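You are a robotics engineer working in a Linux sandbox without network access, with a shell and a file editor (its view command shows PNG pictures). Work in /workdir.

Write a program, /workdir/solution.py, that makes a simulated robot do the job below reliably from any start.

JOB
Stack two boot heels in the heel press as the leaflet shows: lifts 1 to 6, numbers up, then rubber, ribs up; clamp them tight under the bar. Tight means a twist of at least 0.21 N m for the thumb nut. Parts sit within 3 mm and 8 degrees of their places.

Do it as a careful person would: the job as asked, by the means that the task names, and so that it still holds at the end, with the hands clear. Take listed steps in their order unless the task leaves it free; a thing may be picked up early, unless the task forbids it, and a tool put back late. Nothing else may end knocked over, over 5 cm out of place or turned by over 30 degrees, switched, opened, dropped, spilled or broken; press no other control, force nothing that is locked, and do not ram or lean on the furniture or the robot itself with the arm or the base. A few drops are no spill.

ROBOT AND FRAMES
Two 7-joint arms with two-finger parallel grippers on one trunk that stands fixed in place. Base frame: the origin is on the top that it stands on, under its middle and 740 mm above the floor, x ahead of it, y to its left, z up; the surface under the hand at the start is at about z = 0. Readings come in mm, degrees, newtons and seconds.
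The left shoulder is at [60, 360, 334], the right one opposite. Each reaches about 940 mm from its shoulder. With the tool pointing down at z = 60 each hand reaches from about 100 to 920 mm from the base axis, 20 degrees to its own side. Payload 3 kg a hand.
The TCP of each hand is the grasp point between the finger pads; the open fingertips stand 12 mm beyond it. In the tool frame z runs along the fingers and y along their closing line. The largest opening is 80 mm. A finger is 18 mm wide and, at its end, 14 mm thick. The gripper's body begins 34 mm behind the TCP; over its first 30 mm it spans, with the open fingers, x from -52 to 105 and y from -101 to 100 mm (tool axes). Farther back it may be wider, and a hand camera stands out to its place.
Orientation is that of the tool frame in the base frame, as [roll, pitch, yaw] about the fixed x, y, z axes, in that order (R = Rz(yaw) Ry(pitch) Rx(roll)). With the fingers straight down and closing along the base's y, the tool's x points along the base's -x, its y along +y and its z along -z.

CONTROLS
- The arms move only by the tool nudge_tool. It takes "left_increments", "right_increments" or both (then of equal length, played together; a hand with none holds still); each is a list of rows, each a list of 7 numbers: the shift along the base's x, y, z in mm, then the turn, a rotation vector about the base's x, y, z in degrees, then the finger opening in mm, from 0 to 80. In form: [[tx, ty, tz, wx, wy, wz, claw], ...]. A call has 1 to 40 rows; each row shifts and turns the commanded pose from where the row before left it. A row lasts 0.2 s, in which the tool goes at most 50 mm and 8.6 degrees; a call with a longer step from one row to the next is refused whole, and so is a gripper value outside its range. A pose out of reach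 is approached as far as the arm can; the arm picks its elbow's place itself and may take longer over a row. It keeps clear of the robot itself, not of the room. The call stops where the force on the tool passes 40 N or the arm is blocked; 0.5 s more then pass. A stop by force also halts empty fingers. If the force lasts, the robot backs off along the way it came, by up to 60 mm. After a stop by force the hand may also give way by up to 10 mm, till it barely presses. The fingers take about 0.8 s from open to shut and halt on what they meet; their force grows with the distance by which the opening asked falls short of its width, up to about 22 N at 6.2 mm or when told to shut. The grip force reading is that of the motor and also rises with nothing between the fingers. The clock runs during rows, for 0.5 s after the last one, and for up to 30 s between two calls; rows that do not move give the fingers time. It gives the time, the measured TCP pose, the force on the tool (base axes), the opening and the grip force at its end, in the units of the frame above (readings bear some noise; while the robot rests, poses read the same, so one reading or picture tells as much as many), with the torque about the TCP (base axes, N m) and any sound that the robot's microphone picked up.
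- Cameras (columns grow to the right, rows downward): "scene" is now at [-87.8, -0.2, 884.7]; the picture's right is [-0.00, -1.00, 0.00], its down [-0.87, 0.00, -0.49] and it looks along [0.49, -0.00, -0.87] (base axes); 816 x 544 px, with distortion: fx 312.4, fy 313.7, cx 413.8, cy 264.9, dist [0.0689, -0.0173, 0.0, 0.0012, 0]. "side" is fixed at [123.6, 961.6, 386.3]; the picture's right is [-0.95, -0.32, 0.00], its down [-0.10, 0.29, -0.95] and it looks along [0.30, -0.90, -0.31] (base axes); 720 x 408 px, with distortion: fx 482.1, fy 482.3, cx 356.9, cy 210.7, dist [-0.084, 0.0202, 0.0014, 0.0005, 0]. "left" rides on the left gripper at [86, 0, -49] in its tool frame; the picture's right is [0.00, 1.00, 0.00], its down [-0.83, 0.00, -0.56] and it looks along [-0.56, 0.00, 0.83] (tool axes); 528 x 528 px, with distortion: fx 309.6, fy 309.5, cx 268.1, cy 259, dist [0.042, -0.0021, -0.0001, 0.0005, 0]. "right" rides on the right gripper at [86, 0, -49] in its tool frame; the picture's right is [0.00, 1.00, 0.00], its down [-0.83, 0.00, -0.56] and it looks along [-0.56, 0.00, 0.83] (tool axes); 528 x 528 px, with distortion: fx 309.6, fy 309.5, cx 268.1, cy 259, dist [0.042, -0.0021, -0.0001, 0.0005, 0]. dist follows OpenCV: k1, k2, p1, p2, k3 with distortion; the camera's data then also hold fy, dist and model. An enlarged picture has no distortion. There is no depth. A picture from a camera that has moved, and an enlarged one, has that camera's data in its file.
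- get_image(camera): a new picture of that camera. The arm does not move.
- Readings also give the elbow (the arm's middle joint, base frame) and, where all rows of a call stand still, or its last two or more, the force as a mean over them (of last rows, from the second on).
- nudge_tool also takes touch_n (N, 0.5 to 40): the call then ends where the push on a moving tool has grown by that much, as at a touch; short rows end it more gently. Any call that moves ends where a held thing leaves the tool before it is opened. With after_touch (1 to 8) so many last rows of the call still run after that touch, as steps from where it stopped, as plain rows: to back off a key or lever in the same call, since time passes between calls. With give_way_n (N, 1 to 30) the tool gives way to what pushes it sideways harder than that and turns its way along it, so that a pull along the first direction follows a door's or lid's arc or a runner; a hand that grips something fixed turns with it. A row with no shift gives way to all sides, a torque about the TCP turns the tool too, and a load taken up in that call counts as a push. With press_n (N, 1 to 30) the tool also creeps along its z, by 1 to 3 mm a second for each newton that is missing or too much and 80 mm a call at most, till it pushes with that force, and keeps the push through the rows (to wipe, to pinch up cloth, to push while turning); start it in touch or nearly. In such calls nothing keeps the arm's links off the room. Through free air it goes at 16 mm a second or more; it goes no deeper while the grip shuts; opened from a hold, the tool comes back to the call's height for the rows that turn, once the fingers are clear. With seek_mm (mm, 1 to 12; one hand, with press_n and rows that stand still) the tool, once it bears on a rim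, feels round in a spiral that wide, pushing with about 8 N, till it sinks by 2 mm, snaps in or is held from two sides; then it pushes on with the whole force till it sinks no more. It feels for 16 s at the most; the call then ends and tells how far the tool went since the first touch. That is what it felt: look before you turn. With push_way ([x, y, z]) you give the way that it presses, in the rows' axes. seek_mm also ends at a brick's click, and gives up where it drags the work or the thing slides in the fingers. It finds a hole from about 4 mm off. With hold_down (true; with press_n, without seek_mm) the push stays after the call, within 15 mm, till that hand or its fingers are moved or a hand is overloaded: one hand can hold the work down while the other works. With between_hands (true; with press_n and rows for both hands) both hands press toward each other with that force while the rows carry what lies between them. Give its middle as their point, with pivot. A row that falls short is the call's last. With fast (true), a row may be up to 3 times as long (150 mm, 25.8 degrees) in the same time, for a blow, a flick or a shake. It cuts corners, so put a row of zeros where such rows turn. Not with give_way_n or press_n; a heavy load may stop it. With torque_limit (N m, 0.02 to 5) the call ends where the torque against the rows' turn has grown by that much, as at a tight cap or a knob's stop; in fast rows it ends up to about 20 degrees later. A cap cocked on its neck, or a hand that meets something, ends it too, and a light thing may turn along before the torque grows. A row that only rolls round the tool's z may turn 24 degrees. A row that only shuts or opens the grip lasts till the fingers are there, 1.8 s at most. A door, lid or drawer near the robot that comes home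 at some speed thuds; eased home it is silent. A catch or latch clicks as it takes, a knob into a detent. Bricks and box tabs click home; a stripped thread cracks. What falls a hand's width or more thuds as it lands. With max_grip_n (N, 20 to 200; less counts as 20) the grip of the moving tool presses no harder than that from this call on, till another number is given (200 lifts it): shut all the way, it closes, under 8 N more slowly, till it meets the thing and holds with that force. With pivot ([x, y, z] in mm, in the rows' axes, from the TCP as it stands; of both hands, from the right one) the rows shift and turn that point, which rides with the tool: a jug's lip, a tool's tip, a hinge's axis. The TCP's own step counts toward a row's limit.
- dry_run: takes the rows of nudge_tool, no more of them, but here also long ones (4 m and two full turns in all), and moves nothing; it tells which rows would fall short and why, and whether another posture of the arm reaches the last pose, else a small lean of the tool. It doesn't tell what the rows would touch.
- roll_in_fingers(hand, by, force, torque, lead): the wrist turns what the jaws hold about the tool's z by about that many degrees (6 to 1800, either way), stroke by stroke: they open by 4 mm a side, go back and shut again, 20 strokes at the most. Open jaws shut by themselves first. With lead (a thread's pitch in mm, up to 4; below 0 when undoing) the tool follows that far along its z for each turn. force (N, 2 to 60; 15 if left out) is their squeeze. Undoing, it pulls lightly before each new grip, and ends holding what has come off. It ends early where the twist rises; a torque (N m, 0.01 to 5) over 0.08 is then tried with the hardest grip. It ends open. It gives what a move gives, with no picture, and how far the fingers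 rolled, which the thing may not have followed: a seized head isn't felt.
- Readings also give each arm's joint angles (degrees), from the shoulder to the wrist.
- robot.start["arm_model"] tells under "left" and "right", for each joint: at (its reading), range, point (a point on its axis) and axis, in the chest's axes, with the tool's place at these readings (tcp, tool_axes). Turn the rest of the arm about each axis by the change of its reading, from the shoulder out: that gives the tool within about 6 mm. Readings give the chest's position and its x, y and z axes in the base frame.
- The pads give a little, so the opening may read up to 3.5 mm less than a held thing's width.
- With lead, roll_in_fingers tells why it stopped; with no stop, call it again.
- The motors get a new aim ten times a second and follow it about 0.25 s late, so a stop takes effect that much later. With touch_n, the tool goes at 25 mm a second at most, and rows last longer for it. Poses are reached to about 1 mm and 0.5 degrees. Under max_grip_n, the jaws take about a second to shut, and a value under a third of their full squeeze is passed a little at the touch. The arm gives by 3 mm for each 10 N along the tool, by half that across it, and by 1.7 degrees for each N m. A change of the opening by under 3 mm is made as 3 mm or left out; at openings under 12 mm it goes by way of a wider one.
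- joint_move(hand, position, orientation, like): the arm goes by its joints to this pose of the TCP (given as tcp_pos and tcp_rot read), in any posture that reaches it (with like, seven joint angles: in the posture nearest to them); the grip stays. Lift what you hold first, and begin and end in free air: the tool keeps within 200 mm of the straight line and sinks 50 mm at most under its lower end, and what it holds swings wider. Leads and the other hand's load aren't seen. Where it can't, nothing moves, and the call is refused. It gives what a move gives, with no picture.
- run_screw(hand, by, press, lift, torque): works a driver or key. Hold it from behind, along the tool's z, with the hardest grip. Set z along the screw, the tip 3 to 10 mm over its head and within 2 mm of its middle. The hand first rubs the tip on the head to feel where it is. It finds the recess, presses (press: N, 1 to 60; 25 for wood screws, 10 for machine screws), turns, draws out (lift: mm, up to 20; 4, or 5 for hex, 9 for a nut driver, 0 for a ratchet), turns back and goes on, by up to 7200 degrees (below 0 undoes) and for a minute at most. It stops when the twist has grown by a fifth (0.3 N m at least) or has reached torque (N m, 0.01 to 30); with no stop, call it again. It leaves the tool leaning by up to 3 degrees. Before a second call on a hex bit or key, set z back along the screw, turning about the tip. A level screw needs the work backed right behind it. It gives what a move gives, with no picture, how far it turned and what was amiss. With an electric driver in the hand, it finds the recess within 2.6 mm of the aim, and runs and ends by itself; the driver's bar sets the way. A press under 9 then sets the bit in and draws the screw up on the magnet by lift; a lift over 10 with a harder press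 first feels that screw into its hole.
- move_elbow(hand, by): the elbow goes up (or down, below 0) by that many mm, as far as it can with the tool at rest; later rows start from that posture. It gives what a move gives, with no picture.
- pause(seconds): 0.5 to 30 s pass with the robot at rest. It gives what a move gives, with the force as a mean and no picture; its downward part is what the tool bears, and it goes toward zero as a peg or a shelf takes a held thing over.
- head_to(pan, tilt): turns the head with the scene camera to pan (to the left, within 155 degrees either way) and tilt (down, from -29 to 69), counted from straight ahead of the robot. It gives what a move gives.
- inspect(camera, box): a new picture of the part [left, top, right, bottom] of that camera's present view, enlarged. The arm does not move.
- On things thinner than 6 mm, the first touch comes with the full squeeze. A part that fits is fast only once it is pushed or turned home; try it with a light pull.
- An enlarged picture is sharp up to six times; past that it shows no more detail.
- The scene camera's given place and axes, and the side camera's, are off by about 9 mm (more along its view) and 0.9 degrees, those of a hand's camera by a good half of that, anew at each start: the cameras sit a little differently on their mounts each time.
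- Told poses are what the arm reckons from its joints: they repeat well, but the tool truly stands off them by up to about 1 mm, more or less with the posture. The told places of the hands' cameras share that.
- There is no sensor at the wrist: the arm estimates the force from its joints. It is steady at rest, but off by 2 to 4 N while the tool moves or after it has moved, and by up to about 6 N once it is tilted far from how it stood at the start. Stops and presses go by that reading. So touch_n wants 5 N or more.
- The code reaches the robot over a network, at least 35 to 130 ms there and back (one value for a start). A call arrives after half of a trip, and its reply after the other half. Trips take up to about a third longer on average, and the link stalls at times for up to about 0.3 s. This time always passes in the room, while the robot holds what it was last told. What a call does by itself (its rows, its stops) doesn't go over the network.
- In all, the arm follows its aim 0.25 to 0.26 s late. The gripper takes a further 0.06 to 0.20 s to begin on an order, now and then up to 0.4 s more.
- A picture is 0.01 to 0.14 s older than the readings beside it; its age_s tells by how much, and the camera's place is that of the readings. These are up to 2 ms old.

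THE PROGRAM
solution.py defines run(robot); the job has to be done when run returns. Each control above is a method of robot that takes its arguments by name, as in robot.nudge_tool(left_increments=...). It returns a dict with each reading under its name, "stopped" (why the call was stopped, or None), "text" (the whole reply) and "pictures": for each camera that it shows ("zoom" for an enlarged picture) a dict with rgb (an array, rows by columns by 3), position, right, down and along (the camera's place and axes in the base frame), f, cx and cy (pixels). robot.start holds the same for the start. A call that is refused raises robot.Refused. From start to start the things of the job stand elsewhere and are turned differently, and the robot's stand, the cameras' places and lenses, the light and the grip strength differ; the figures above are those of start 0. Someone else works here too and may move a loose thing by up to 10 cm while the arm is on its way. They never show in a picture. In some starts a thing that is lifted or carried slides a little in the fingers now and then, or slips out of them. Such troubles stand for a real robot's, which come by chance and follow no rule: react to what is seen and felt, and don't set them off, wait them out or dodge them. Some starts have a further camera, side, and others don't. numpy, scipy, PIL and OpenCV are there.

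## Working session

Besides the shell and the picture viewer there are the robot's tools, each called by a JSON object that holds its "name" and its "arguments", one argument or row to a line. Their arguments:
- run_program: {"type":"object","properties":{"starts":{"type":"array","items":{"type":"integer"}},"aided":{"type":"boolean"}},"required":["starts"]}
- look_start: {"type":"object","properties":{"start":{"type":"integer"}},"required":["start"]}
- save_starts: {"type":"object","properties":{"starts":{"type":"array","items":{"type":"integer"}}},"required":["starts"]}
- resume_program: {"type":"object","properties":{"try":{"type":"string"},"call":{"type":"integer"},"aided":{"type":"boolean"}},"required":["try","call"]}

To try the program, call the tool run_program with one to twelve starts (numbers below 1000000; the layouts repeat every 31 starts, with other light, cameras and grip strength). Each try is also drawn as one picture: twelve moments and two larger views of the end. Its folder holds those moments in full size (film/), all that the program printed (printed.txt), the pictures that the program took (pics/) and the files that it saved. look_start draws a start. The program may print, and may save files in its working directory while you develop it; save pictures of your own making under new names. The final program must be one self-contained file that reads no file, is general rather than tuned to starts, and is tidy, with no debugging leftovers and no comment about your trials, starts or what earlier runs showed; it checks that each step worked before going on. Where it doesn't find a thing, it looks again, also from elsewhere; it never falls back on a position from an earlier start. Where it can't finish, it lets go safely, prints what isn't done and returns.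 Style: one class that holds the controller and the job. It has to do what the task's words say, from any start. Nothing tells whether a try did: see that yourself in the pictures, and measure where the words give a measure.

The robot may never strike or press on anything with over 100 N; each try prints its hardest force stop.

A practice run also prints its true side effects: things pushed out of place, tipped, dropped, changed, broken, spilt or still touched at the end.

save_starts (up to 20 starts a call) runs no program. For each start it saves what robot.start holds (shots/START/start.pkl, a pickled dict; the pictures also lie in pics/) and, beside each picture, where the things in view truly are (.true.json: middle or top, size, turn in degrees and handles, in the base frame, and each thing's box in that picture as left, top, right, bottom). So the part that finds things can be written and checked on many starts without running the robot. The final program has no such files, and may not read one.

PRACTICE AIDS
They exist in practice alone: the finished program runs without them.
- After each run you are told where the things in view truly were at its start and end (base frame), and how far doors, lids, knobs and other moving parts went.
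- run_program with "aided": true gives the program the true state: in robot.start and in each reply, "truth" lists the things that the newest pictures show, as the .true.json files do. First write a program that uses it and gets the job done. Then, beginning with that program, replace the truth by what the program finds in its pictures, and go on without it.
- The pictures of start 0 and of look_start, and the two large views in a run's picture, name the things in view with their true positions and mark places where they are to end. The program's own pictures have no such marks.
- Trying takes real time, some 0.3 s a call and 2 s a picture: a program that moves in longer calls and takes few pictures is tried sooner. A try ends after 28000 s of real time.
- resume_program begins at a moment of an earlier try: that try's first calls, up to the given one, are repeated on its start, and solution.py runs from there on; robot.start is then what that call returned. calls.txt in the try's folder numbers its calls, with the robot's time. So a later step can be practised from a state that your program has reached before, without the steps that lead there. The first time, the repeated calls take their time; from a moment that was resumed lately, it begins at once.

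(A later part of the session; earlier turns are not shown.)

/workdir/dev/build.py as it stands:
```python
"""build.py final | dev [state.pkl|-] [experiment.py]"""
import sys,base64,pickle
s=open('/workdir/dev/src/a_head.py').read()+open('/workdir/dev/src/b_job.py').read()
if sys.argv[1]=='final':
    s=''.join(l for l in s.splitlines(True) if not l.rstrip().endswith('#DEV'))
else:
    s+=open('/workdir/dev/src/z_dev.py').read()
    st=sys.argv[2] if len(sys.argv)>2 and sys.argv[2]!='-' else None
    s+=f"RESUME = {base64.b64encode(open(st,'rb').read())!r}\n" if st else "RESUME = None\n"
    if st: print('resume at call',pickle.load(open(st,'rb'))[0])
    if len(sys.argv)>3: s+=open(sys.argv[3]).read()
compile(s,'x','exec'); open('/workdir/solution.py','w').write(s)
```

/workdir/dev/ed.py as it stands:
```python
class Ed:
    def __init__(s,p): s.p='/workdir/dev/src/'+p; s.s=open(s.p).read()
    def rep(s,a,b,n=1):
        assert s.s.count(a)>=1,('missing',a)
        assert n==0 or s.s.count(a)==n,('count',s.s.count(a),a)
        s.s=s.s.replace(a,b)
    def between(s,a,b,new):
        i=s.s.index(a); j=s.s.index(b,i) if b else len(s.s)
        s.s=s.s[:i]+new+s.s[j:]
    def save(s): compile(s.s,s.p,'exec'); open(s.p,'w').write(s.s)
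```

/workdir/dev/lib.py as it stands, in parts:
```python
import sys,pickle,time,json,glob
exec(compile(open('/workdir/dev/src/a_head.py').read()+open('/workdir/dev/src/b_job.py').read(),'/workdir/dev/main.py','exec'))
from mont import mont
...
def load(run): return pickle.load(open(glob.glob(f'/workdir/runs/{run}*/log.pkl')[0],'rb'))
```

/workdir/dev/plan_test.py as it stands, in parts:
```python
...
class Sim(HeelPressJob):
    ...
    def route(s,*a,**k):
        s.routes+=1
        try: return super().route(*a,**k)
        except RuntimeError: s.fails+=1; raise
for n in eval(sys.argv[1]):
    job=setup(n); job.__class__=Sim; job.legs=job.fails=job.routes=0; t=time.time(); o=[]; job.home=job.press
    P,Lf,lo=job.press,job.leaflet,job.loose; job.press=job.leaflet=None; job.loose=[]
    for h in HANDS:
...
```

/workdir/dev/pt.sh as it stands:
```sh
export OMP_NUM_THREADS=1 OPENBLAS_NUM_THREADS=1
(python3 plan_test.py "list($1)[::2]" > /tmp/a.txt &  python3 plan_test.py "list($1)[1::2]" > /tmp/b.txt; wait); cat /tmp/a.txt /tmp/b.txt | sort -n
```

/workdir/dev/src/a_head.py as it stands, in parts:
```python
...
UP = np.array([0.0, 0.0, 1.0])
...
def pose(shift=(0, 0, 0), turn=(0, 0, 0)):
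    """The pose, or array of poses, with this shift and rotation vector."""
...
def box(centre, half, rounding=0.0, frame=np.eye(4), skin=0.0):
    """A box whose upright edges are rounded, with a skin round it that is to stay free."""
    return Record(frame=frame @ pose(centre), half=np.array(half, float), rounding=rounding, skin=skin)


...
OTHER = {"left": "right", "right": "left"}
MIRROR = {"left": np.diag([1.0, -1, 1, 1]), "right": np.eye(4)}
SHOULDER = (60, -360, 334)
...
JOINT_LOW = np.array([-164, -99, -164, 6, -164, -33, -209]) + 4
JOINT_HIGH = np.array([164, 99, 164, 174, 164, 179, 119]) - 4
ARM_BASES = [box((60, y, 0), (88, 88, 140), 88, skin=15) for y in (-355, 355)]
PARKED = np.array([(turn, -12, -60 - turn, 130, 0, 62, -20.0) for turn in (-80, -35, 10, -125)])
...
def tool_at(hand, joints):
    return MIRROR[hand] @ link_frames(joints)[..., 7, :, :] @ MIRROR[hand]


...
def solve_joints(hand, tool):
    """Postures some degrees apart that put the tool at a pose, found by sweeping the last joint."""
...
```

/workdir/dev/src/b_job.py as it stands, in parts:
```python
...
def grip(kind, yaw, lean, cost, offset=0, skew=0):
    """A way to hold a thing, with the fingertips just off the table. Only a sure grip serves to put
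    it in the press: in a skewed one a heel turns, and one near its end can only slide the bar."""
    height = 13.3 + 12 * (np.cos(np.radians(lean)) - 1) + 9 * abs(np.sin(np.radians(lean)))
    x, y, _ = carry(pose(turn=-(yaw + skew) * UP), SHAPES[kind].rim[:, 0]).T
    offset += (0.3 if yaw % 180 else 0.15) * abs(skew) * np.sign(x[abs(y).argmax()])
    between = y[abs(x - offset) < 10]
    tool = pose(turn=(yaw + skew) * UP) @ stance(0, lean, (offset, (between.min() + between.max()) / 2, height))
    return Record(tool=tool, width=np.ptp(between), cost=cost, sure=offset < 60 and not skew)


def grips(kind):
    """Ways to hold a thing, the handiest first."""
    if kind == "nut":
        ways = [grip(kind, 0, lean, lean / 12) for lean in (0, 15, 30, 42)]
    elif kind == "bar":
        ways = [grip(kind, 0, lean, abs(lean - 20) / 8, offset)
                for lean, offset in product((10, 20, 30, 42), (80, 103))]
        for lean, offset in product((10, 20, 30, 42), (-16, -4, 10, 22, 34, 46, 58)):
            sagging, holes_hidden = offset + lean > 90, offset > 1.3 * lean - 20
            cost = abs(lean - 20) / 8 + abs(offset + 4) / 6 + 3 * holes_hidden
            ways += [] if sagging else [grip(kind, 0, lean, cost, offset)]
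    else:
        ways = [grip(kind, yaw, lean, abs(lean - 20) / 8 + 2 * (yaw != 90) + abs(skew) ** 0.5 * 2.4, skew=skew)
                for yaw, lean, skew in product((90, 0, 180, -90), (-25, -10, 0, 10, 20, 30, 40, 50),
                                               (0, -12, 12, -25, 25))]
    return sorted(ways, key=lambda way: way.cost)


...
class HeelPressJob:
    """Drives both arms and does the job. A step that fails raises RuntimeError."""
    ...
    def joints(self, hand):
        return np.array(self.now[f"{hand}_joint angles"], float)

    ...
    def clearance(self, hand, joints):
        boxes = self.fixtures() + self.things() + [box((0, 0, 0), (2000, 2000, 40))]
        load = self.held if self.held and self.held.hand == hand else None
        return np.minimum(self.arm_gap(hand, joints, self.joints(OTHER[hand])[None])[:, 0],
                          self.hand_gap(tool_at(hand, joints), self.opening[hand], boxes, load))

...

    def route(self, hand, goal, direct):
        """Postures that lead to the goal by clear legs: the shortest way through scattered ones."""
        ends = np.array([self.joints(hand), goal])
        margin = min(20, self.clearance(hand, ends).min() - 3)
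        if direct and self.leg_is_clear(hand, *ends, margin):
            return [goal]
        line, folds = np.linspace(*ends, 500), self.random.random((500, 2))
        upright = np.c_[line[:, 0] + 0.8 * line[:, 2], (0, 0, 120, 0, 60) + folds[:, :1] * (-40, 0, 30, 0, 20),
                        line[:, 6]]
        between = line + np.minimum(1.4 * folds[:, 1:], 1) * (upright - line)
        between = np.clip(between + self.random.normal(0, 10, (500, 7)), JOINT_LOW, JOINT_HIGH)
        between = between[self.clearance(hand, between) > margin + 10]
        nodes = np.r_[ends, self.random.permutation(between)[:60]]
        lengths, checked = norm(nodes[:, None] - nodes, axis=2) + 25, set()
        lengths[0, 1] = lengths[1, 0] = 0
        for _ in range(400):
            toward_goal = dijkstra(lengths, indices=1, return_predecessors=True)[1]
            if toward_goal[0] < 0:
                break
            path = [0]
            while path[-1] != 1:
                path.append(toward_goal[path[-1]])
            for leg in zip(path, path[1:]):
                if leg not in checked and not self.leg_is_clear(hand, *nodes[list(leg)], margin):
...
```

```bash
cd /workdir/dev; python3 - <<'E'
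from ed import Ed
e=Ed('a_head.py')
e.rep("box((60, y, 0), (88, 88, 140), 88, skin=15)","box((60, y, 0), (88, 88, 144), 88, skin=12)")
e.save()
e=Ed('b_job.py')
e.between('''        ways = [grip(kind, yaw, lean, abs(lean - 20) / 8 + 2 * (yaw''','''    return sorted(ways''','''        ways = []
        for yaw, lean, offset, skew in product((90, 0, 180, -90), (-30, -20, -10, 0, 10, 20, 30, 40, 50),
                                               (0, -8, 8), (0, -12, 12, -25, 25)):
            cost = abs(lean - 20) / 8 + 2 * (yaw != 90) + abs(offset) * 0.8 + abs(skew) ** 0.5 * 2.4
            ways += [grip(kind, yaw, lean, cost, offset, skew)] if not offset or abs(lean - 10) > 25 else []
''')
e.rep("sure=offset < 60 and not skew)","sure=not skew and (offset < 60 if kind == \"bar\" else not offset))")
e.save()
s=open('plan_test.py').read()
s=s.replace("except RuntimeError: s.fails+=1; raise","""except RuntimeError:
            s.fails+=1
            if len(sys.argv)>2: e=np.array([s.joints(a[0]),a[1]]); print('   ',a[0],e.round().tolist(),s.clearance(a[0],e).round(),tool_at(a[0],e)[:,:3,3].round().tolist(),s.joints(OTHER[a[0]])[0].round())
            raise""")
open('plan_test.py','w').write(s)
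E
export OMP_NUM_THREADS=1; (python3 plan_test.py "[5,10,24,19]" v > /tmp/a.txt & python3 plan_test.py "[15,11,27]" v > /tmp/b.txt; wait); cat /tmp/a.txt /tmp/b.txt | uniq -c
```

```text
      1 5 [226 108] v10 v13 r2 r21*>r4 r2 r2 l2 l2 l2 r10 r1>l2 l3 l2 r4 l2 l2 r1@-4 r2 r0 Sr120/5 Sr120/2 | 0/56 29s
      4     left [[-87.0, -2.0, 17.0, 153.0, 13.0, 58.0, -169.0], [78.0, 67.0, -100.0, 169.0, 69.0, 99.0, -191.0]] [70. 35.] [[191.0, 642.0, 133.0], [253.0, 442.0, 132.0]] -80.0
      3     left [[55.0, 15.0, -5.0, 132.0, -29.0, 68.0, -25.0], [76.0, 70.0, -97.0, 169.0, 69.0, 113.0, -14.0]] [68. 23.] [[382.0, 99.0, 133.0], [237.0, 398.0, 134.0]] -80.0
      1     left [[76.0, 70.0, -97.0, 169.0, 69.0, 113.0, -14.0], [-35.0, -12.0, -25.0, 130.0, 0.0, 62.0, -20.0]] [ 23. 217.] [[237.0, 398.0, 134.0], [304.0, 775.0, 337.0]] -80.0
      1 10 [244 401] v9 v4 l2>r2 l9 r6 l5 r2 l1>l4 r2 l18 l1>r2 l5 l1>r2 l3>l4 r2 l2>l4 r3*@103>l10@-4 r12 l6 Sr80/6 Sl100/8 | 8/91 94s
      4     left [[-1.0, 13.0, -6.0, 134.0, -16.0, 71.0, -16.0], [-112.0, 61.0, 94.0, 167.0, -47.0, 88.0, 48.0]] [60. 24.] [[430.0, 456.0, 133.0], [220.0, 341.0, 133.0]] -80.0
      1     left [[-112.0, 61.0, 94.0, 167.0, -47.0, 88.0, 48.0], [10.0, -12.0, -70.0, 130.0, 0.0, 62.0, -20.0]] [ 24. 192.] [[220.0, 341.0, 133.0], [311.0, 767.0, 281.0]] -80.0
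      1 24 [219 299] v9 v10 r2 l14>r3 r2 l11 r2 l2>r5 r2 l6 l1>r2 l1>r3 r1>r2 l1>r5 r2 l1>r3 r11@22 r0 r4 Sr120/2 Sl60/15 | 5/83 74s
      2     left [[60.0, 80.0, -95.0, 167.0, 70.0, 97.0, -39.0], [18.0, 9.0, 27.0, 146.0, 42.0, 15.0, 94.0]] [64. 70.] [[198.0, 535.0, 133.0], [410.0, 26.0, 133.0]] -80.0
      1 19 [235 293] v9 v13 r2 l5 r2 l7 r2 l2>r3 r2 l11>r2 r3>r2 l5 r2 l2>r2 r1 l4>r2 ~r9@22 r3 r2 Sr120/2 Sr100/8 | 2/75 39s
      1 15 [223 104] v10 v13 r4 r29*>r2 l5 r2 r2 l3 l2 r2 r2 r3 r1>r2 r2 r2 r1 r1@-4 r2 r0 Sr100/4 Sr120/2 | 0/54 30s
      5     right [[7.0, 62.0, 80.0, 136.0, -96.0, 52.0, 64.0], [63.0, 9.0, 15.0, 148.0, 38.0, 4.0, -51.0]] [6. 9.] [[66.0, 167.0, 133.0], [202.0, 110.0, 135.0]] -80.0
      1     left [[4.0, 66.0, 83.0, 130.0, -65.0, 73.0, -112.0], [72.0, -4.0, -4.0, 157.0, -6.0, 37.0, -196.0]] [28. 27.] [[102.0, -117.0, 135.0], [202.0, 26.0, 135.0]] -80.0
      1 11 [198  68] v13 v13 r4 r23ROUTE l14 r4 l4 l4 r2 r21*>r2 r2 r2 r2 r2>r2 l2 l3>r2 r0*@80>r1@-4 r3 r0 Sr120/4 Sr120/2 | 6/65 56s
      5     left [[59.0, 78.0, -95.0, 164.0, 69.0, 95.0, -38.0], [14.0, 9.0, 28.0, 146.0, 42.0, 16.0, 92.0]] [70. 70.] [[218.0, 544.0, 133.0], [420.0, 42.0, 133.0]] -80.0
      1     left [[-118.0, 56.0, 96.0, 168.0, -42.0, 82.0, 47.0], [10.0, -12.0, -70.0, 130.0, 0.0, 62.0, -20.0]] [ 29. 192.] [[223.0, 350.0, 133.0], [311.0, 767.0, 281.0]] -80.0
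      1 27 [233 309] v9 v12 r2 l8 r2 l10 r3 l1>r5 r2 l9ROUTE>r5 r1>r2 l11 r2 l2>r3 r2 l2>r3 r10@22 r0 r3 Sr120/2 Sl60/14 | 6/77 50s
```

```bash
cd /workdir/dev; python3 - <<'E'
s=open('plan_test.py').read()
s=s.replace("            if len(sys.argv)>2: e=","            import copy,os; os.makedirs('/tmp/rf',exist_ok=True); pickle.dump((copy.deepcopy({k:v for k,v in s.__dict__.items() if k!='robot'}),a),open(f'/tmp/rf/{n}_{a[0]}_{int(a[1][0])}_{int(s.joints(a[0])[0])}.pkl','wb'))\n            if len(sys.argv)>2: e=")
open('plan_test.py','w').write(s)
E
export OMP_NUM_THREADS=1; (python3 plan_test.py "[10,24,19]" > /tmp/a.txt & python3 plan_test.py "[30,11,27,17]" > /tmp/b.txt; wait); ls /tmp/rf | wc -l
cat > rt.py <<'E'
from lib import *
import os
for f in sorted(glob.glob('/tmp/rf/*.pkl')):
    st,a=pickle.load(open(f,'rb')); job=HeelPressJob.__new__(HeelPressJob); job.__dict__.update(st); o=[]; t=time.time()
    for k in range(4):
        job.random=np.random.default_rng(k)
        try: p=job.route(a[0],a[1],False); o.append(f"{len(p)}:{norm(np.diff(np.r_[[job.joints(a[0])],p],axis=0),axis=1).sum():.0f}")
        except RuntimeError: o.append('X')
    print(os.path.basename(f),*o,f'{(time.time()-t)/4:.1f}s')
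E
python3 - <<'E'
from ed import Ed
e=Ed('b_job.py')
e.between('''        line, folds = np.linspace''','''        lengths, checked''','''        nodes = np.r_[ends, self.stopovers(hand, ends, margin + 10)]
''')
e.rep('''    def route(self''','''    def stopovers(self, hand, ends, margin):
        """Clear postures for a way between two others: upright ones, and such farther out at each end."""
        line, (fold, share) = np.linspace(*ends, 400), self.random.random((2, 400, 1))
        upright = np.c_[line[:, 0] + 0.8 * line[:, 2], (0, 0, 120, 0, 60) + fold * (-40, 0, 30, 0, 20), line[:, 6]]
        groups = [line + np.minimum(1.4 * share, 1) * (upright - line) + self.random.normal(0, 10, (400, 7))]
        for end, tool in zip(ends, tool_at(hand, ends)):
            outward = (tool[:3, 3] - MIRROR[hand][:3, :3] @ SHOULDER) * (1, 1, 0)
            shifts = [far * outward / norm(outward) + high * UP for far, high in product((0, 90, 200), (60, 200))]
            joints = np.concatenate([solve_joints(hand, pose(shift) @ tool) for shift in shifts])
            groups.append(joints[norm(joints - end, axis=1).argsort()[:60]])
        groups = [np.clip(group, JOINT_LOW, JOINT_HIGH) for group in groups if len(group)]
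        return np.concatenate([self.random.permutation(group[self.clearance(hand, group) > margin])[:50]
                               for group in groups])

    def route(self''')
e.rep("for _ in range(400):","for _ in range(900):")
e.save()
E
python3 rt.py
```

```text
11
10_left_-35_76.pkl 2:195 2:188 2:188 2:207 0.2s
10_left_76_55.pkl 2:194 2:194 2:190 2:194 0.4s
10_left_77_-86.pkl 2:259 2:278 2:258 2:259 0.6s
11_left_71_3.pkl 2:215 2:215 2:187 2:215 0.2s
11_right_62_6.pkl X X X 3:216 0.2s
19_left_17_60.pkl 3:259 3:269 3:267 3:285 0.6s
24_left_-111_0.pkl 2:194 2:194 2:194 2:194 0.3s
24_left_10_-111.pkl 2:260 2:260 2:260 2:260 0.3s
27_left_10_-118.pkl 3:258 3:262 3:262 3:264 0.4s
27_left_13_58.pkl 3:251 3:253 3:245 3:262 0.4s
30_left_72_53.pkl 2:197 2:197 2:193 2:197 0.4s
```

```bash
cd /workdir/dev; python3 - <<'E'
from ed import Ed
e=Ed('b_job.py')
e.between('''            outward = (tool''','''            joints = np.concatenate([solve''','''            shifts = product((0, 90, 200), [0], (60, 200))
''')
e.rep("and such farther out at each end","and such farther ahead at each end")
e.save()
E
python3 rt.py; timeout 560 bash pt.sh "[11,30,17,1,3,6,7,9,21,22]"
```

```text
10_left_-35_76.pkl 2:195 2:188 2:188 2:207 0.3s
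10_left_76_55.pkl 2:198 2:198 2:190 2:198 0.5s
10_left_77_-86.pkl 2:281 2:281 2:258 2:281 0.8s
11_left_71_3.pkl 2:227 2:227 2:187 3:198 0.4s
11_right_62_6.pkl 2:223 2:223 2:223 2:223 0.2s
19_left_17_60.pkl 3:266 3:285 3:275 3:286 0.8s
24_left_-111_0.pkl 2:197 2:197 2:197 2:197 0.3s
24_left_10_-111.pkl 3:257 3:260 3:259 3:260 0.4s
27_left_10_-118.pkl 3:258 3:261 3:261 3:263 0.4s
27_left_13_58.pkl 3:249 3:259 3:245 3:260 0.5s
30_left_72_53.pkl 2:208 2:208 2:193 2:208 0.6s
1 [262 305] v10 v13 r4 l12>r3 r2 l4 r3 l9 r2 l5 r11 l5 r2 l2>r2 r2 l3>r2 r2*@103>r0@-4 r0 r2 Sr120/2 Sl120/10 | 0/72 34s
3 [230 288] v9 v13 r4 l10 r2 l5 r3 l1>r2 r2 l5 r2 l5 r2 l2>r3 r1 l1>r2 l1*@103>r4@10 r0 r3 Sr120/2 Sr40/10 | 0/75 39s
6 [272 312] v10 v13 r4 l11>r4 r2 l4 r3 l4 r2 l6 r2 l4 r2 l9 r2 r6 l1*@103>r1@-4 r0 r2 Sr120/2 Sl120/8 | 0/72 41s
7 [239 292] v9 v13 r4 l9 r2 l5 r2 l1>r2 r2 l5 r2 l5 r2 l1>r2 r2 l1>r2 l6*@103>r6@10 r0 r3 Sr120/2 Sl80/10 | 0/76 39s
9 [257 297] v9 v13 r2 l12>r2 r9 l5 r3 l1>r2 r4 l5 r2 l5 r2 l1>r2 r1 r10 r8@-4 r0 r3 Sr120/2 Sl60/11 | 0/72 45s
11 [198  68] v13 v13 r4 r23 l14 r4 l4 l4 r2 r21*>r2 r2 r2 r2 r2>r2 l2 l3>r2 r0*@80>r1@-4 r3 r0 Sr120/4 Sr120/2 | 0/60 67s
17 [221 312] v9 v10 r5 l11 r2 l5 r2 l1>r2 r5 l5 l1>r3 l6 r5 l1>r2 r3 l21*>r3 ~~r13@46 r0 r3 Sr120/2 Sr40/11 | 0/70 59s
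21 [255 289] v9 v13 r4 l11>r2 r1>r2 l5 r3 l1>r2 r2 l5 r2 l5 r2 l1>r2 r2 l1>r2 r8@-16 r1 r2 Sr120/2 Sr40/9 | 1/76 45s
22 [247 200] v10 v13 r6 -- r5 r4 r2 l1>r2 r2 l5 r2 l5 r2 l2>r2 r2 r4 l1*@103>r1@-4 r0 r0 Sr120/2 Sr100/3 | 0/60 25s
30 [238 411] v9 v4 r2 l9 r2 l5 r11>r2 l5 r2 l4>l4 l7 l5 l7 l0>l4 r2 l1>l4 r2*@103>l10@-4 l6 l4 Sr80/7 Sl120/7 | 0/72 68s
```

```bash
cd /workdir/dev; python3 build.py dev
```

```text
(no output)
```

{"name": "run_program", "arguments": {
  "starts": [17,5,10,15,19,24,33,35,39,43,44,45]
}}

```text
start 17: the program ran to its end; ended at 2345 s after 1119 calls; force stops 0; side effects: none; picture: runs/034_start17/film.png
truly, at the start (base frame, mm): heel press middle [221.0, 312.0, 44.0], turned -103.0 degrees; heel lift middle [140.0, 550.0, 4.0], turned -99.0 degrees; heel lift middle [468.0, 31.0, 4.0], turned -82.0 degrees; heel lift middle [224.0, 104.0, 4.0], turned -93.0 degrees; heel lift middle [338.0, 482.0, 4.0], turned -90.0 degrees; heel lift middle [257.0, -11.0, 4.0], turned -73.0 degrees; heel lift middle [433.0, 558.0, 4.0], turned -101.0 degrees; heel lift middle [349.0, 120.0, 4.0], turned -98.0 degrees; heel lift middle [244.0, 514.0, 4.0], turned -60.0 degrees; heel lift middle [485.0, 228.0, 4.0], turned -108.0 degrees; heel lift middle [332.0, 602.0, 4.0], turned -114.0 degrees; heel lift middle [448.0, 456.0, 4.0], turned -105.0 degrees; heel lift middle [461.0, 120.0, 4.0], turned -82.0 degrees; rubber top piece middle [499.0, 356.0, 3.0], turned -86.0 degrees; rubber top piece middle [340.0, -2.0, 3.0], turned -117.0 degrees; clamp bar middle [341.0, 279.0, 6.0], turned -83.0 degrees
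truly, at the end (base frame, mm): heel press middle [230.0, 294.0, 44.0], turned -95.0 degrees; heel lift middle [239.0, 336.0, 17.0], turned -95.0 degrees; heel lift middle [231.0, 252.0, 17.0], turned 85.0 degrees; heel lift middle [230.0, 252.0, 24.0], turned -95.0 degrees; heel lift middle [237.0, 336.0, 24.0], turned -94.0 degrees; heel lift middle [228.0, 252.0, 31.0], turned -95.0 degrees; heel lift middle [235.0, 337.0, 31.0], turned -95.0 degrees; heel lift middle [226.0, 253.0, 38.0], turned -95.0 degrees; heel lift middle [234.0, 337.0, 38.0], turned -95.0 degrees; heel lift middle [225.0, 253.0, 45.0], turned -95.0 degrees; heel lift middle [232.0, 336.0, 45.0], turned -95.0 degrees; heel lift middle [231.0, 336.0, 52.0], turned -95.0 degrees; heel lift middle [224.0, 253.0, 52.0], turned -95.0 degrees; rubber top piece middle [230.0, 337.0, 58.0], turned -95.0 degrees; rubber top piece middle [223.0, 253.0, 58.0], turned -95.0 degrees; clamp bar middle [225.0, 295.0, 67.0], turned -95.0 degrees
Trying again: the lift 1 slipped out of the fingers.
Trying again: the lift 1 is no longer where it lay.
Trying again: the lift 1 slipped out of the fingers.
Trying again: the right hand did not get there (out of reach).
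Trying again: the bar is no longer where it lay.
Trying again: joint_move was refused: it found no way there; nothing moved.
Trying again: the left hand did not get there (out of reach).
Trying again: the left hand did not get there (out of reach).
Both heels are stacked and clamped.
placed 17
calls 1119 pictures 214 real 3988

start 5: the program ran to its end; ended at 1653 s after 795 calls; force stops 0; side effects: none; picture: runs/034_start5/film.png
truly, at the start (base frame, mm): heel press middle [226.0, 108.0, 44.0], turned -119.0 degrees; heel lift middle [184.0, 382.0, 4.0], turned -119.0 degrees; heel lift middle [415.0, -238.0, 4.0], turned -78.0 degrees; heel lift middle [262.0, -65.0, 4.0], turned -91.0 degrees; heel lift middle [331.0, 292.0, 4.0], turned -96.0 degrees; heel lift middle [170.0, -146.0, 4.0], turned -110.0 degrees; heel lift middle [419.0, 368.0, 4.0], turned -135.0 degrees; heel lift middle [356.0, -98.0, 4.0], turned -86.0 degrees; heel lift middle [188.0, 280.0, 4.0], turned -109.0 degrees; heel lift middle [482.0, 22.0, 4.0], turned -69.0 degrees; heel lift middle [304.0, 399.0, 4.0], turned -99.0 degrees; heel lift middle [499.0, 269.0, 4.0], turned -98.0 degrees; heel lift middle [445.0, -64.0, 4.0], turned -109.0 degrees; rubber top piece middle [422.0, 263.0, 3.0], turned -72.0 degrees; rubber top piece middle [286.0, -180.0, 3.0], turned -105.0 degrees; clamp bar middle [366.0, 88.0, 6.0], turned -86.0 degrees
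truly, at the end (base frame, mm): heel press middle [225.0, 108.0, 44.0], turned -118.0 degrees; heel lift middle [250.0, 143.0, 17.0], turned -117.0 degrees; heel lift middle [210.0, 69.0, 17.0], turned -118.0 degrees; heel lift middle [208.0, 70.0, 24.0], turned -118.0 degrees; heel lift middle [248.0, 144.0, 24.0], turned -117.0 degrees; heel lift middle [207.0, 71.0, 31.0], turned -118.0 degrees; heel lift middle [247.0, 144.0, 31.0], turned -118.0 degrees; heel lift middle [206.0, 71.0, 38.0], turned -118.0 degrees; heel lift middle [245.0, 145.0, 38.0], turned -119.0 degrees; heel lift middle [205.0, 72.0, 45.0], turned -118.0 degrees; heel lift middle [244.0, 146.0, 45.0], turned -118.0 degrees; heel lift middle [243.0, 146.0, 52.0], turned -118.0 degrees; heel lift middle [204.0, 72.0, 52.0], turned -118.0 degrees; rubber top piece middle [241.0, 147.0, 58.0], turned -118.0 degrees; rubber top piece middle [201.0, 73.0, 58.0], turned -118.0 degrees; clamp bar middle [221.0, 111.0, 67.0], turned -118.0 degrees
Trying again: the lift 1 is no longer where it lay.
Trying again: the nut does not go on.
Both heels are stacked and clamped.
placed 17
calls 795 pictures 174 real 3205

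start 10: the program ran to its end; ended at 597 s after 289 calls; force stops 0; side effects: none; picture: runs/034_start10/film.png
truly, at the start (base frame, mm): heel press middle [244.0, 401.0, 44.0], turned -101.0 degrees; heel lift middle [169.0, 694.0, 4.0], turned -125.0 degrees; heel lift middle [471.0, 150.0, 4.0], turned -86.0 degrees; heel lift middle [208.0, 233.0, 4.0], turned -95.0 degrees; heel lift middle [330.0, 601.0, 4.0], turned -93.0 degrees; heel lift middle [210.0, 152.0, 4.0], turned -112.0 degrees; heel lift middle [457.0, 665.0, 4.0], turned -105.0 degrees; heel lift middle [322.0, 198.0, 4.0], turned -88.0 degrees; heel lift middle [192.0, 574.0, 4.0], turned -89.0 degrees; heel lift middle [458.0, 313.0, 4.0], turned -93.0 degrees; heel lift middle [279.0, 708.0, 4.0], turned -49.0 degrees; heel lift middle [482.0, 556.0, 4.0], turned -72.0 degrees; heel lift middle [466.0, 238.0, 4.0], turned -74.0 degrees; rubber top piece middle [482.0, 486.0, 3.0], turned -83.0 degrees; rubber top piece middle [343.0, 103.0, 3.0], turned -70.0 degrees; clamp bar middle [362.0, 382.0, 6.0], turned -94.0 degrees
truly, at the end (base frame, mm): heel press middle [244.0, 401.0, 44.0], turned -101.0 degrees; heel lift middle [257.0, 442.0, 18.0], turned -101.0 degrees; heel lift middle [241.0, 359.0, 18.0], turned -101.0 degrees; heel lift middle [240.0, 358.0, 25.0], turned -101.0 degrees; heel lift middle [256.0, 442.0, 25.0], turned -101.0 degrees; heel lift middle [238.0, 359.0, 32.0], turned -101.0 degrees; heel lift middle [254.0, 442.0, 32.0], turned -101.0 degrees; heel lift middle [236.0, 359.0, 39.0], turned -101.0 degrees; heel lift middle [253.0, 442.0, 39.0], turned -101.0 degrees; heel lift middle [458.0, 313.0, 4.0], turned -93.0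 degrees; heel lift middle [279.0, 708.0, 4.0], turned -49.0 degrees; heel lift middle [482.0, 556.0, 4.0], turned -72.0 degrees; heel lift middle [466.0, 238.0, 4.0], turned -74.0 degrees; rubber top piece middle [482.0, 486.0, 3.0], turned -83.0 degrees; rubber top piece middle [343.0, 103.0, 3.0], turned -70.0 degrees; clamp bar middle [362.0, 382.0, 6.0], turned -94.0 degrees
Trying again: the lift 3 is no longer where it lay.
Trying again: the lift 4 does not sit as it should in the fingers.
Trying again: the left hand did not get there (out of reach).
Trying again: the left hand did not get there (out of reach).
Trying again: the left hand did not get there (out of reach).
Trying again: the left hand did not get there (out of reach).
Trying again: the left hand did not get there (out of reach).
Trying again: the left hand did not get there (out of reach).
Trying again: the left hand did not get there (out of reach).
Trying again: the left hand did not get there (out of reach).
Trying again: the left hand did not get there (out of reach).
Giving up: the left hand did not get there (out of reach). Not done: lift 4, lift 5, lift 5, lift 6, lift 6, rubber, rubber, bar, nut, nut, tightening.
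Trying again: the left hand did not get there (out of reach).
Trying again: the left hand did not get there (out of reach).
Trying again: the left hand did not get there (out of reach).
Trying again: the left hand did not get there (out of reach).
Trying again: the left hand did not get there (out of reach).
Trying again: the left hand did not get there (out of reach).
Trying again: the left hand did not get there (out of reach).
Trying again: the left hand did not get there (out of reach).
Trying again: the left hand did not get there (out of reach).
Trying again: the left hand did not get there (out of reach).
The hands could not be withdrawn: the left hand did not get there (out of reach).
placed 7
calls 289 pictures 82 real 1065

start 15: the simulator could not run this start; take another

start 19: the program ran to its end; ended at 1937 s after 905 calls; force stops 0; side effects: none; picture: runs/034_start19/film.png
truly, at the start (base frame, mm): heel press middle [235.0, 293.0, 44.0], turned -104.0 degrees; heel lift middle [242.0, 606.0, 4.0], turned -61.0 degrees; heel lift middle [418.0, -26.0, 4.0], turned -101.0 degrees; heel lift middle [219.0, 122.0, 4.0], turned -95.0 degrees; heel lift middle [347.0, 478.0, 4.0], turned -86.0 degrees; heel lift middle [156.0, 45.0, 4.0], turned -87.0 degrees; heel lift middle [434.0, 593.0, 4.0], turned -95.0 degrees; heel lift middle [346.0, 106.0, 4.0], turned -91.0 degrees; heel lift middle [182.0, 496.0, 4.0], turned -112.0 degrees; heel lift middle [479.0, 237.0, 4.0], turned -124.0 degrees; heel lift middle [261.0, 502.0, 4.0], turned -94.0 degrees; heel lift middle [468.0, 477.0, 4.0], turned -95.0 degrees; heel lift middle [415.0, 82.0, 4.0], turned -91.0 degrees; rubber top piece middle [439.0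, 377.0, 3.0], turned -85.0 degrees; rubber top piece middle [295.0, 7.0, 3.0], turned -58.0 degrees; clamp bar middle [360.0, 316.0, 6.0], turned -82.0 degrees
truly, at the end (base frame, mm): heel press middle [239.0, 284.0, 44.0], turned -102.0 degrees; heel lift middle [252.0, 324.0, 17.0], turned -102.0 degrees; heel lift middle [236.0, 241.0, 17.0], turned -102.0 degrees; heel lift middle [234.0, 242.0, 24.0], turned -102.0 degrees; heel lift middle [251.0, 325.0, 24.0], turned -102.0 degrees; heel lift middle [232.0, 243.0, 31.0], turned -102.0 degrees; heel lift middle [250.0, 325.0, 31.0], turned -101.0 degrees; heel lift middle [231.0, 243.0, 38.0], turned -101.0 degrees; heel lift middle [248.0, 325.0, 38.0], turned -102.0 degrees; heel lift middle [230.0, 243.0, 45.0], turned -101.0 degrees; heel lift middle [246.0, 326.0, 45.0], turned -102.0 degrees; heel lift middle [245.0, 326.0, 52.0], turned -102.0 degrees; heel lift middle [228.0, 243.0, 52.0], turned -101.0 degrees; rubber top piece middle [243.0, 326.0, 58.0], turned -102.0 degrees; rubber top piece middle [227.0, 244.0, 58.0], turned -101.0 degrees; clamp bar middle [234.0, 285.0, 67.0], turned -102.0 degrees
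Trying again: the bar is no longer where it lay.
Trying again: the nut does not go on.
Both heels are stacked and clamped.
placed 17
calls 905 pictures 177 real 3357

start 24: the program did not end by itself; ended at 291 s after 203 calls; force stops 0; side effects: none; picture: runs/034_start24/film.png
truly, at the start (base frame, mm): heel press middle [219.0, 299.0, 44.0], turned -87.0 degrees; heel lift middle [131.0, 489.0, 4.0], turned -89.0 degrees; heel lift middle [429.0, 0.0, 4.0], turned -109.0 degrees; heel lift middle [220.0, 118.0, 4.0], turned -99.0 degrees; heel lift middle [337.0, 488.0, 4.0], turned -109.0 degrees; heel lift middle [236.0, -15.0, 4.0], turned -95.0 degrees; heel lift middle [496.0, 557.0, 4.0], turned -123.0 degrees; heel lift middle [348.0, 131.0, 4.0], turned -105.0 degrees; heel lift middle [234.0, 493.0, 4.0], turned -84.0 degrees; heel lift middle [477.0, 225.0, 4.0], turned -93.0 degrees; heel lift middle [363.0, 609.0, 4.0], turned -77.0 degrees; heel lift middle [466.0, 461.0, 4.0], turned -119.0 degrees; heel lift middle [476.0, 103.0, 4.0], turned -95.0 degrees; rubber top piece middle [463.0, 372.0, 3.0], turned -73.0 degrees; rubber top piece middle [307.0, 11.0, 3.0], turned -91.0 degrees; clamp bar middle [375.0, 315.0, 6.0], turned -86.0 degrees
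truly, at the end (base frame, mm): heel press middle [219.0, 299.0, 44.0], turned -87.0 degrees; heel lift middle [131.0, 489.0, 4.0], turned -89.0 degrees; heel lift middle [429.0, 0.0, 4.0], turned -109.0 degrees; heel lift middle [220.0, 118.0, 4.0], turned -99.0 degrees; heel lift middle [337.0, 488.0, 4.0], turned -109.0 degrees; heel lift middle [236.0, -15.0, 4.0], turned -95.0 degrees; heel lift middle [496.0, 557.0, 4.0], turned -123.0 degrees; heel lift middle [348.0, 131.0, 4.0], turned -105.0 degrees; heel lift middle [234.0, 493.0, 4.0], turned -84.0 degrees; heel lift middle [477.0, 225.0, 4.0], turned -93.0 degrees; heel lift middle [363.0, 609.0, 4.0], turned -77.0 degrees; heel lift middle [466.0, 461.0, 4.0], turned -119.0 degrees; heel lift middle [476.0, 103.0, 4.0], turned -95.0 degrees; rubber top piece middle [463.0, 372.0, 3.0], turned -73.0 degrees; rubber top piece middle [307.0, 11.0, 3.0], turned -91.0 degrees; clamp bar middle [375.0, 315.0, 6.0], turned -86.0 degrees
Trying again: joint_move was refused: it found no way there; nothing moved.
Trying again: joint_move was refused: it found no way there; nothing moved.
Trying again: joint_move was refused: it found no way there; nothing moved.
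Trying again: joint_move was refused: it found no way there; nothing moved.
Trying again: joint_move was refused: it found no way there; nothing moved.
Trying again: joint_move was refused: it found no way there; nothing moved.
Trying again: joint_move was refused: it found no way there; nothing moved.

start 33: the program ran to its end; ended at 1511 s after 729 calls; force stops 0; side effects: none; picture: runs/034_start33/film.png
truly, at the start (base frame, mm): heel press middle [262.0, 102.0, 44.0], turned -103.0 degrees; heel lift middle [205.0, 416.0, 4.0], turned -93.0 degrees; heel lift middle [482.0, -178.0, 4.0], turned -110.0 degrees; heel lift middle [134.0, -29.0, 4.0], turned -107.0 degrees; heel lift middle [344.0, 292.0, 4.0], turned -93.0 degrees; heel lift middle [182.0, -125.0, 4.0], turned -53.0 degrees; heel lift middle [454.0, 372.0, 4.0], turned -64.0 degrees; heel lift middle [359.0, -106.0, 4.0], turned -85.0 degrees; heel lift middle [224.0, 288.0, 4.0], turned -54.0 degrees; heel lift middle [468.0, -11.0, 4.0], turned -93.0 degrees; heel lift middle [342.0, 412.0, 4.0], turned -86.0 degrees; heel lift middle [453.0, 248.0, 4.0], turned -96.0 degrees; heel lift middle [437.0, -96.0, 4.0], turned -89.0 degrees; rubber top piece middle [437.0, 166.0, 3.0], turned -83.0 degrees; rubber top piece middle [363.0, -192.0, 3.0], turned -92.0 degrees; clamp bar middle [368.0, 100.0, 6.0], turned -90.0 degrees
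truly, at the end (base frame, mm): heel press middle [261.0, 103.0, 44.0], turned -103.0 degrees; heel lift middle [275.0, 142.0, 17.0], turned -104.0 degrees; heel lift middle [256.0, 61.0, 17.0], turned -103.0 degrees; heel lift middle [255.0, 61.0, 24.0], turned -103.0 degrees; heel lift middle [274.0, 142.0, 24.0], turned -104.0 degrees; heel lift middle [253.0, 62.0, 31.0], turned -103.0 degrees; heel lift middle [272.0, 143.0, 31.0], turned -103.0 degrees; heel lift middle [251.0, 62.0, 38.0], turned -103.0 degrees; heel lift middle [271.0, 144.0, 38.0], turned -103.0 degrees; heel lift middle [251.0, 63.0, 45.0], turned -103.0 degrees; heel lift middle [269.0, 145.0, 45.0], turned -103.0 degrees; heel lift middle [268.0, 144.0, 52.0], turned -103.0 degrees; heel lift middle [249.0, 63.0, 52.0], turned -103.0 degrees; rubber top piece middle [266.0, 145.0, 58.0], turned -103.0 degrees; rubber top piece middle [247.0, 63.0, 58.0], turned -103.0 degrees; clamp bar middle [256.0, 105.0, 67.0], turned -103.0 degrees
Both heels are stacked and clamped.
placed 17
calls 729 pictures 138 real 2993

start 35: the program ran to its end; ended at 1266 s after 688 calls; force stops 0; side effects: none; picture: runs/034_start35/film.png
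truly, at the start (base frame, mm): heel press middle [253.0, 90.0, 44.0], turned -96.0 degrees; heel lift middle [198.0, 412.0, 4.0], turned -110.0 degrees; heel lift middle [495.0, -191.0, 4.0], turned -86.0 degrees; heel lift middle [257.0, -84.0, 4.0], turned -94.0 degrees; heel lift middle [349.0, 274.0, 4.0], turned -100.0 degrees; heel lift middle [170.0, -195.0, 4.0], turned -86.0 degrees; heel lift middle [502.0, 368.0, 4.0], turned -70.0 degrees; heel lift middle [354.0, -82.0, 4.0], turned -72.0 degrees; heel lift middle [215.0, 281.0, 4.0], turned -107.0 degrees; heel lift middle [482.0, 36.0, 4.0], turned -88.0 degrees; heel lift middle [355.0, 404.0, 4.0], turned -83.0 degrees; heel lift middle [446.0, 281.0, 4.0], turned -67.0 degrees; heel lift middle [445.0, -54.0, 4.0], turned -103.0 degrees; rubber top piece middle [462.0, 193.0, 3.0], turned -95.0 degrees; rubber top piece middle [243.0, -184.0, 3.0], turned -66.0 degrees; clamp bar middle [368.0, 110.0, 6.0], turned -88.0 degrees
truly, at the end (base frame, mm): heel press middle [253.0, 90.0, 44.0], turned -96.0 degrees; heel lift middle [263.0, 132.0, 17.0], turned -96.0 degrees; heel lift middle [254.0, 48.0, 17.0], turned -96.0 degrees; heel lift middle [252.0, 49.0, 24.0], turned -96.0 degrees; heel lift middle [261.0, 131.0, 24.0], turned -96.0 degrees; heel lift middle [251.0, 48.0, 31.0], turned -96.0 degrees; heel lift middle [260.0, 132.0, 31.0], turned -96.0 degrees; heel lift middle [249.0, 48.0, 38.0], turned -96.0 degrees; heel lift middle [258.0, 132.0, 38.0], turned -96.0 degrees; heel lift middle [248.0, 49.0, 45.0], turned -96.0 degrees; heel lift middle [256.0, 132.0, 45.0], turned -96.0 degrees; heel lift middle [254.0, 132.0, 52.0], turned -95.0 degrees; heel lift middle [246.0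, 48.0, 52.0], turned -96.0 degrees; rubber top piece middle [253.0, 132.0, 59.0], turned -96.0 degrees; rubber top piece middle [244.0, 49.0, 59.0], turned -96.0 degrees; clamp bar middle [415.0, -71.0, 6.0], turned -89.0 degrees
Trying again: the bar or the press has shifted.
Trying again: the bar does not go on.
Trying again: the bar or the press has shifted.
Trying again: the bar does not go on.
Trying again: the bar does not go on.
Trying again: the bar does not go on.
Trying again: the bar or the press has shifted.
Trying again: the bar or the press has shifted.
Trying again: the bar does not go on.
Giving up: the bar does not go on. Not done: bar, nut, nut, tightening.
placed 14
calls 688 pictures 221 real 2185

start 39: the program ran to its end; ended at 2154 s after 1093 calls; force stops 0; side effects: none; picture: runs/034_start39/film.png
truly, at the start (base frame, mm): heel press middle [228.0, 109.0, 44.0], turned -94.0 degrees; heel lift middle [205.0, 377.0, 4.0], turned -120.0 degrees; heel lift middle [436.0, -220.0, 4.0], turned -57.0 degrees; heel lift middle [184.0, -92.0, 4.0], turned -68.0 degrees; heel lift middle [348.0, 289.0, 4.0], turned -99.0 degrees; heel lift middle [230.0, -194.0, 4.0], turned -111.0 degrees; heel lift middle [457.0, 411.0, 4.0], turned -119.0 degrees; heel lift middle [327.0, -84.0, 4.0], turned -108.0 degrees; heel lift middle [252.0, 280.0, 4.0], turned -90.0 degrees; heel lift middle [451.0, 13.0, 4.0], turned -109.0 degrees; heel lift middle [307.0, 419.0, 4.0], turned -81.0 degrees; heel lift middle [457.0, 299.0, 4.0], turned -87.0 degrees; heel lift middle [460.0, -91.0, 4.0], turned -79.0 degrees; rubber top piece middle [452.0, 234.0, 3.0], turned -100.0 degrees; rubber top piece middle [328.0, -182.0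, 3.0], turned -79.0 degrees; clamp bar middle [363.0, 78.0, 6.0], turned -90.0 degrees
truly, at the end (base frame, mm): heel press middle [225.0, 111.0, 44.0], turned -92.0 degrees; heel lift middle [232.0, 153.0, 17.0], turned -92.0 degrees; heel lift middle [229.0, 69.0, 17.0], turned -92.0 degrees; heel lift middle [227.0, 69.0, 24.0], turned -92.0 degrees; heel lift middle [230.0, 153.0, 24.0], turned -92.0 degrees; heel lift middle [226.0, 69.0, 31.0], turned -92.0 degrees; heel lift middle [229.0, 153.0, 31.0], turned -92.0 degrees; heel lift middle [224.0, 69.0, 38.0], turned -92.0 degrees; heel lift middle [228.0, 153.0, 38.0], turned -93.0 degrees; heel lift middle [223.0, 69.0, 45.0], turned -92.0 degrees; heel lift middle [226.0, 153.0, 45.0], turned -92.0 degrees; heel lift middle [225.0, 153.0, 52.0], turned -92.0 degrees; heel lift middle [222.0, 69.0, 52.0], turned -92.0 degrees; rubber top piece middle [223.0, 153.0, 58.0], turned -92.0 degrees; rubber top piece middle [219.0, 69.0, 58.0], turned -92.0 degrees; clamp bar middle [220.0, 111.0, 67.0], turned -92.0 degrees
Both heels are stacked and clamped.
placed 17
calls 1093 pictures 172 real 3887

start 43: the program ran to its end; ended at 1900 s after 897 calls; force stops 0; side effects: none; picture: runs/034_start43/film.png
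truly, at the start (base frame, mm): heel press middle [261.0, 97.0, 44.0], turned -88.0 degrees; heel lift middle [178.0, 403.0, 4.0], turned -74.0 degrees; heel lift middle [496.0, -181.0, 4.0], turned -121.0 degrees; heel lift middle [225.0, -73.0, 4.0], turned -106.0 degrees; heel lift middle [347.0, 283.0, 4.0], turned -65.0 degrees; heel lift middle [113.0, -113.0, 4.0], turned -62.0 degrees; heel lift middle [473.0, 387.0, 4.0], turned -85.0 degrees; heel lift middle [321.0, -65.0, 4.0], turned -84.0 degrees; heel lift middle [148.0, 239.0, 4.0], turned -97.0 degrees; heel lift middle [452.0, 0.0, 4.0], turned -128.0 degrees; heel lift middle [257.0, 314.0, 4.0], turned -79.0 degrees; heel lift middle [475.0, 279.0, 4.0], turned -108.0 degrees; heel lift middle [416.0, -80.0, 4.0], turned -100.0 degrees; rubber top piece middle [422.0, 187.0, 3.0], turned -95.0 degrees; rubber top piece middle [242.0, -188.0, 3.0], turned -64.0 degrees; clamp bar middle [346.0, 97.0, 6.0], turned -90.0 degrees
truly, at the end (base frame, mm): heel press middle [258.0, 96.0, 44.0], turned -88.0 degrees; heel lift middle [262.0, 138.0, 17.0], turned -88.0 degrees; heel lift middle [265.0, 54.0, 17.0], turned -88.0 degrees; heel lift middle [263.0, 54.0, 24.0], turned -88.0 degrees; heel lift middle [260.0, 138.0, 24.0], turned -88.0 degrees; heel lift middle [262.0, 54.0, 31.0], turned -88.0 degrees; heel lift middle [259.0, 139.0, 31.0], turned -88.0 degrees; heel lift middle [260.0, 54.0, 38.0], turned -88.0 degrees; heel lift middle [256.0, 138.0, 38.0], turned -88.0 degrees; heel lift middle [259.0, 54.0, 45.0], turned -88.0 degrees; heel lift middle [256.0, 138.0, 45.0], turned -88.0 degrees; heel lift middle [254.0, 138.0, 52.0], turned -88.0 degrees; heel lift middle [257.0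, 54.0, 52.0], turned -88.0 degrees; rubber top piece middle [253.0, 138.0, 58.0], turned -88.0 degrees; rubber top piece middle [256.0, 54.0, 58.0], turned -88.0 degrees; clamp bar middle [253.0, 96.0, 67.0], turned -88.0 degrees
Trying again: the lift 4 does not go on.
Trying again: a finger met something beside the lift 4.
Trying again: the lift 6 is no longer where it lay.
Trying again: the bar does not go on.
Trying again: the nut has shifted.
Both heels are stacked and clamped.
placed 17
calls 897 pictures 204 real 3321

start 44: the simulator could not run this start; take another

start 45: the program ran to its end; ended at 1731 s after 815 calls; force stops 0; side effects: none; picture: runs/034_start45/film.png
truly, at the start (base frame, mm): heel press middle [220.0, 89.0, 44.0], turned -89.0 degrees; heel lift middle [205.0, 376.0, 4.0], turned -56.0 degrees; heel lift middle [522.0, -76.0, 4.0], turned -85.0 degrees; heel lift middle [222.0, -95.0, 4.0], turned -90.0 degrees; heel lift middle [359.0, 290.0, 4.0], turned -87.0 degrees; heel lift middle [139.0, -85.0, 4.0], turned -119.0 degrees; heel lift middle [463.0, 381.0, 4.0], turned -113.0 degrees; heel lift middle [321.0, -82.0, 4.0], turned -96.0 degrees; heel lift middle [177.0, 255.0, 4.0], turned -95.0 degrees; heel lift middle [430.0, 2.0, 4.0], turned -103.0 degrees; heel lift middle [254.0, 286.0, 4.0], turned -115.0 degrees; heel lift middle [481.0, 272.0, 4.0], turned -88.0 degrees; heel lift middle [415.0, -145.0, 4.0], turned -100.0 degrees; rubber top piece middle [474.0, 149.0, 3.0], turned -79.0 degrees; rubber top piece middle [295.0, -179.0, 3.0], turned -92.0 degrees; clamp bar middle [349.0, 112.0, 6.0], turned -85.0 degrees
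truly, at the end (base frame, mm): heel press middle [217.0, 88.0, 44.0], turned -89.0 degrees; heel lift middle [221.0, 130.0, 17.0], turned -89.0 degrees; heel lift middle [223.0, 46.0, 17.0], turned -89.0 degrees; heel lift middle [221.0, 46.0, 24.0], turned -89.0 degrees; heel lift middle [219.0, 130.0, 24.0], turned -89.0 degrees; heel lift middle [219.0, 45.0, 31.0], turned -89.0 degrees; heel lift middle [218.0, 130.0, 31.0], turned -89.0 degrees; heel lift middle [218.0, 45.0, 38.0], turned -89.0 degrees; heel lift middle [217.0, 130.0, 38.0], turned -89.0 degrees; heel lift middle [217.0, 46.0, 45.0], turned -89.0 degrees; heel lift middle [215.0, 130.0, 45.0], turned -89.0 degrees; heel lift middle [214.0, 130.0, 52.0], turned -89.0 degrees; heel lift middle [216.0, 46.0, 52.0], turned -89.0 degrees; rubber top piece middle [212.0, 130.0, 58.0], turned -89.0 degrees; rubber top piece middle [214.0, 46.0, 58.0], turned -89.0 degrees; clamp bar middle [212.0, 88.0, 67.0], turned 91.0 degrees
Trying again: the lift 4 is no longer where it lay.
Trying again: the rubber does not sit as it should in the fingers.
Trying again: the rubber does not sit as it should in the fingers.
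Trying again: the nut does not go on.
Both heels are stacked and clamped.
placed 17
calls 815 pictures 190 real 3199
```

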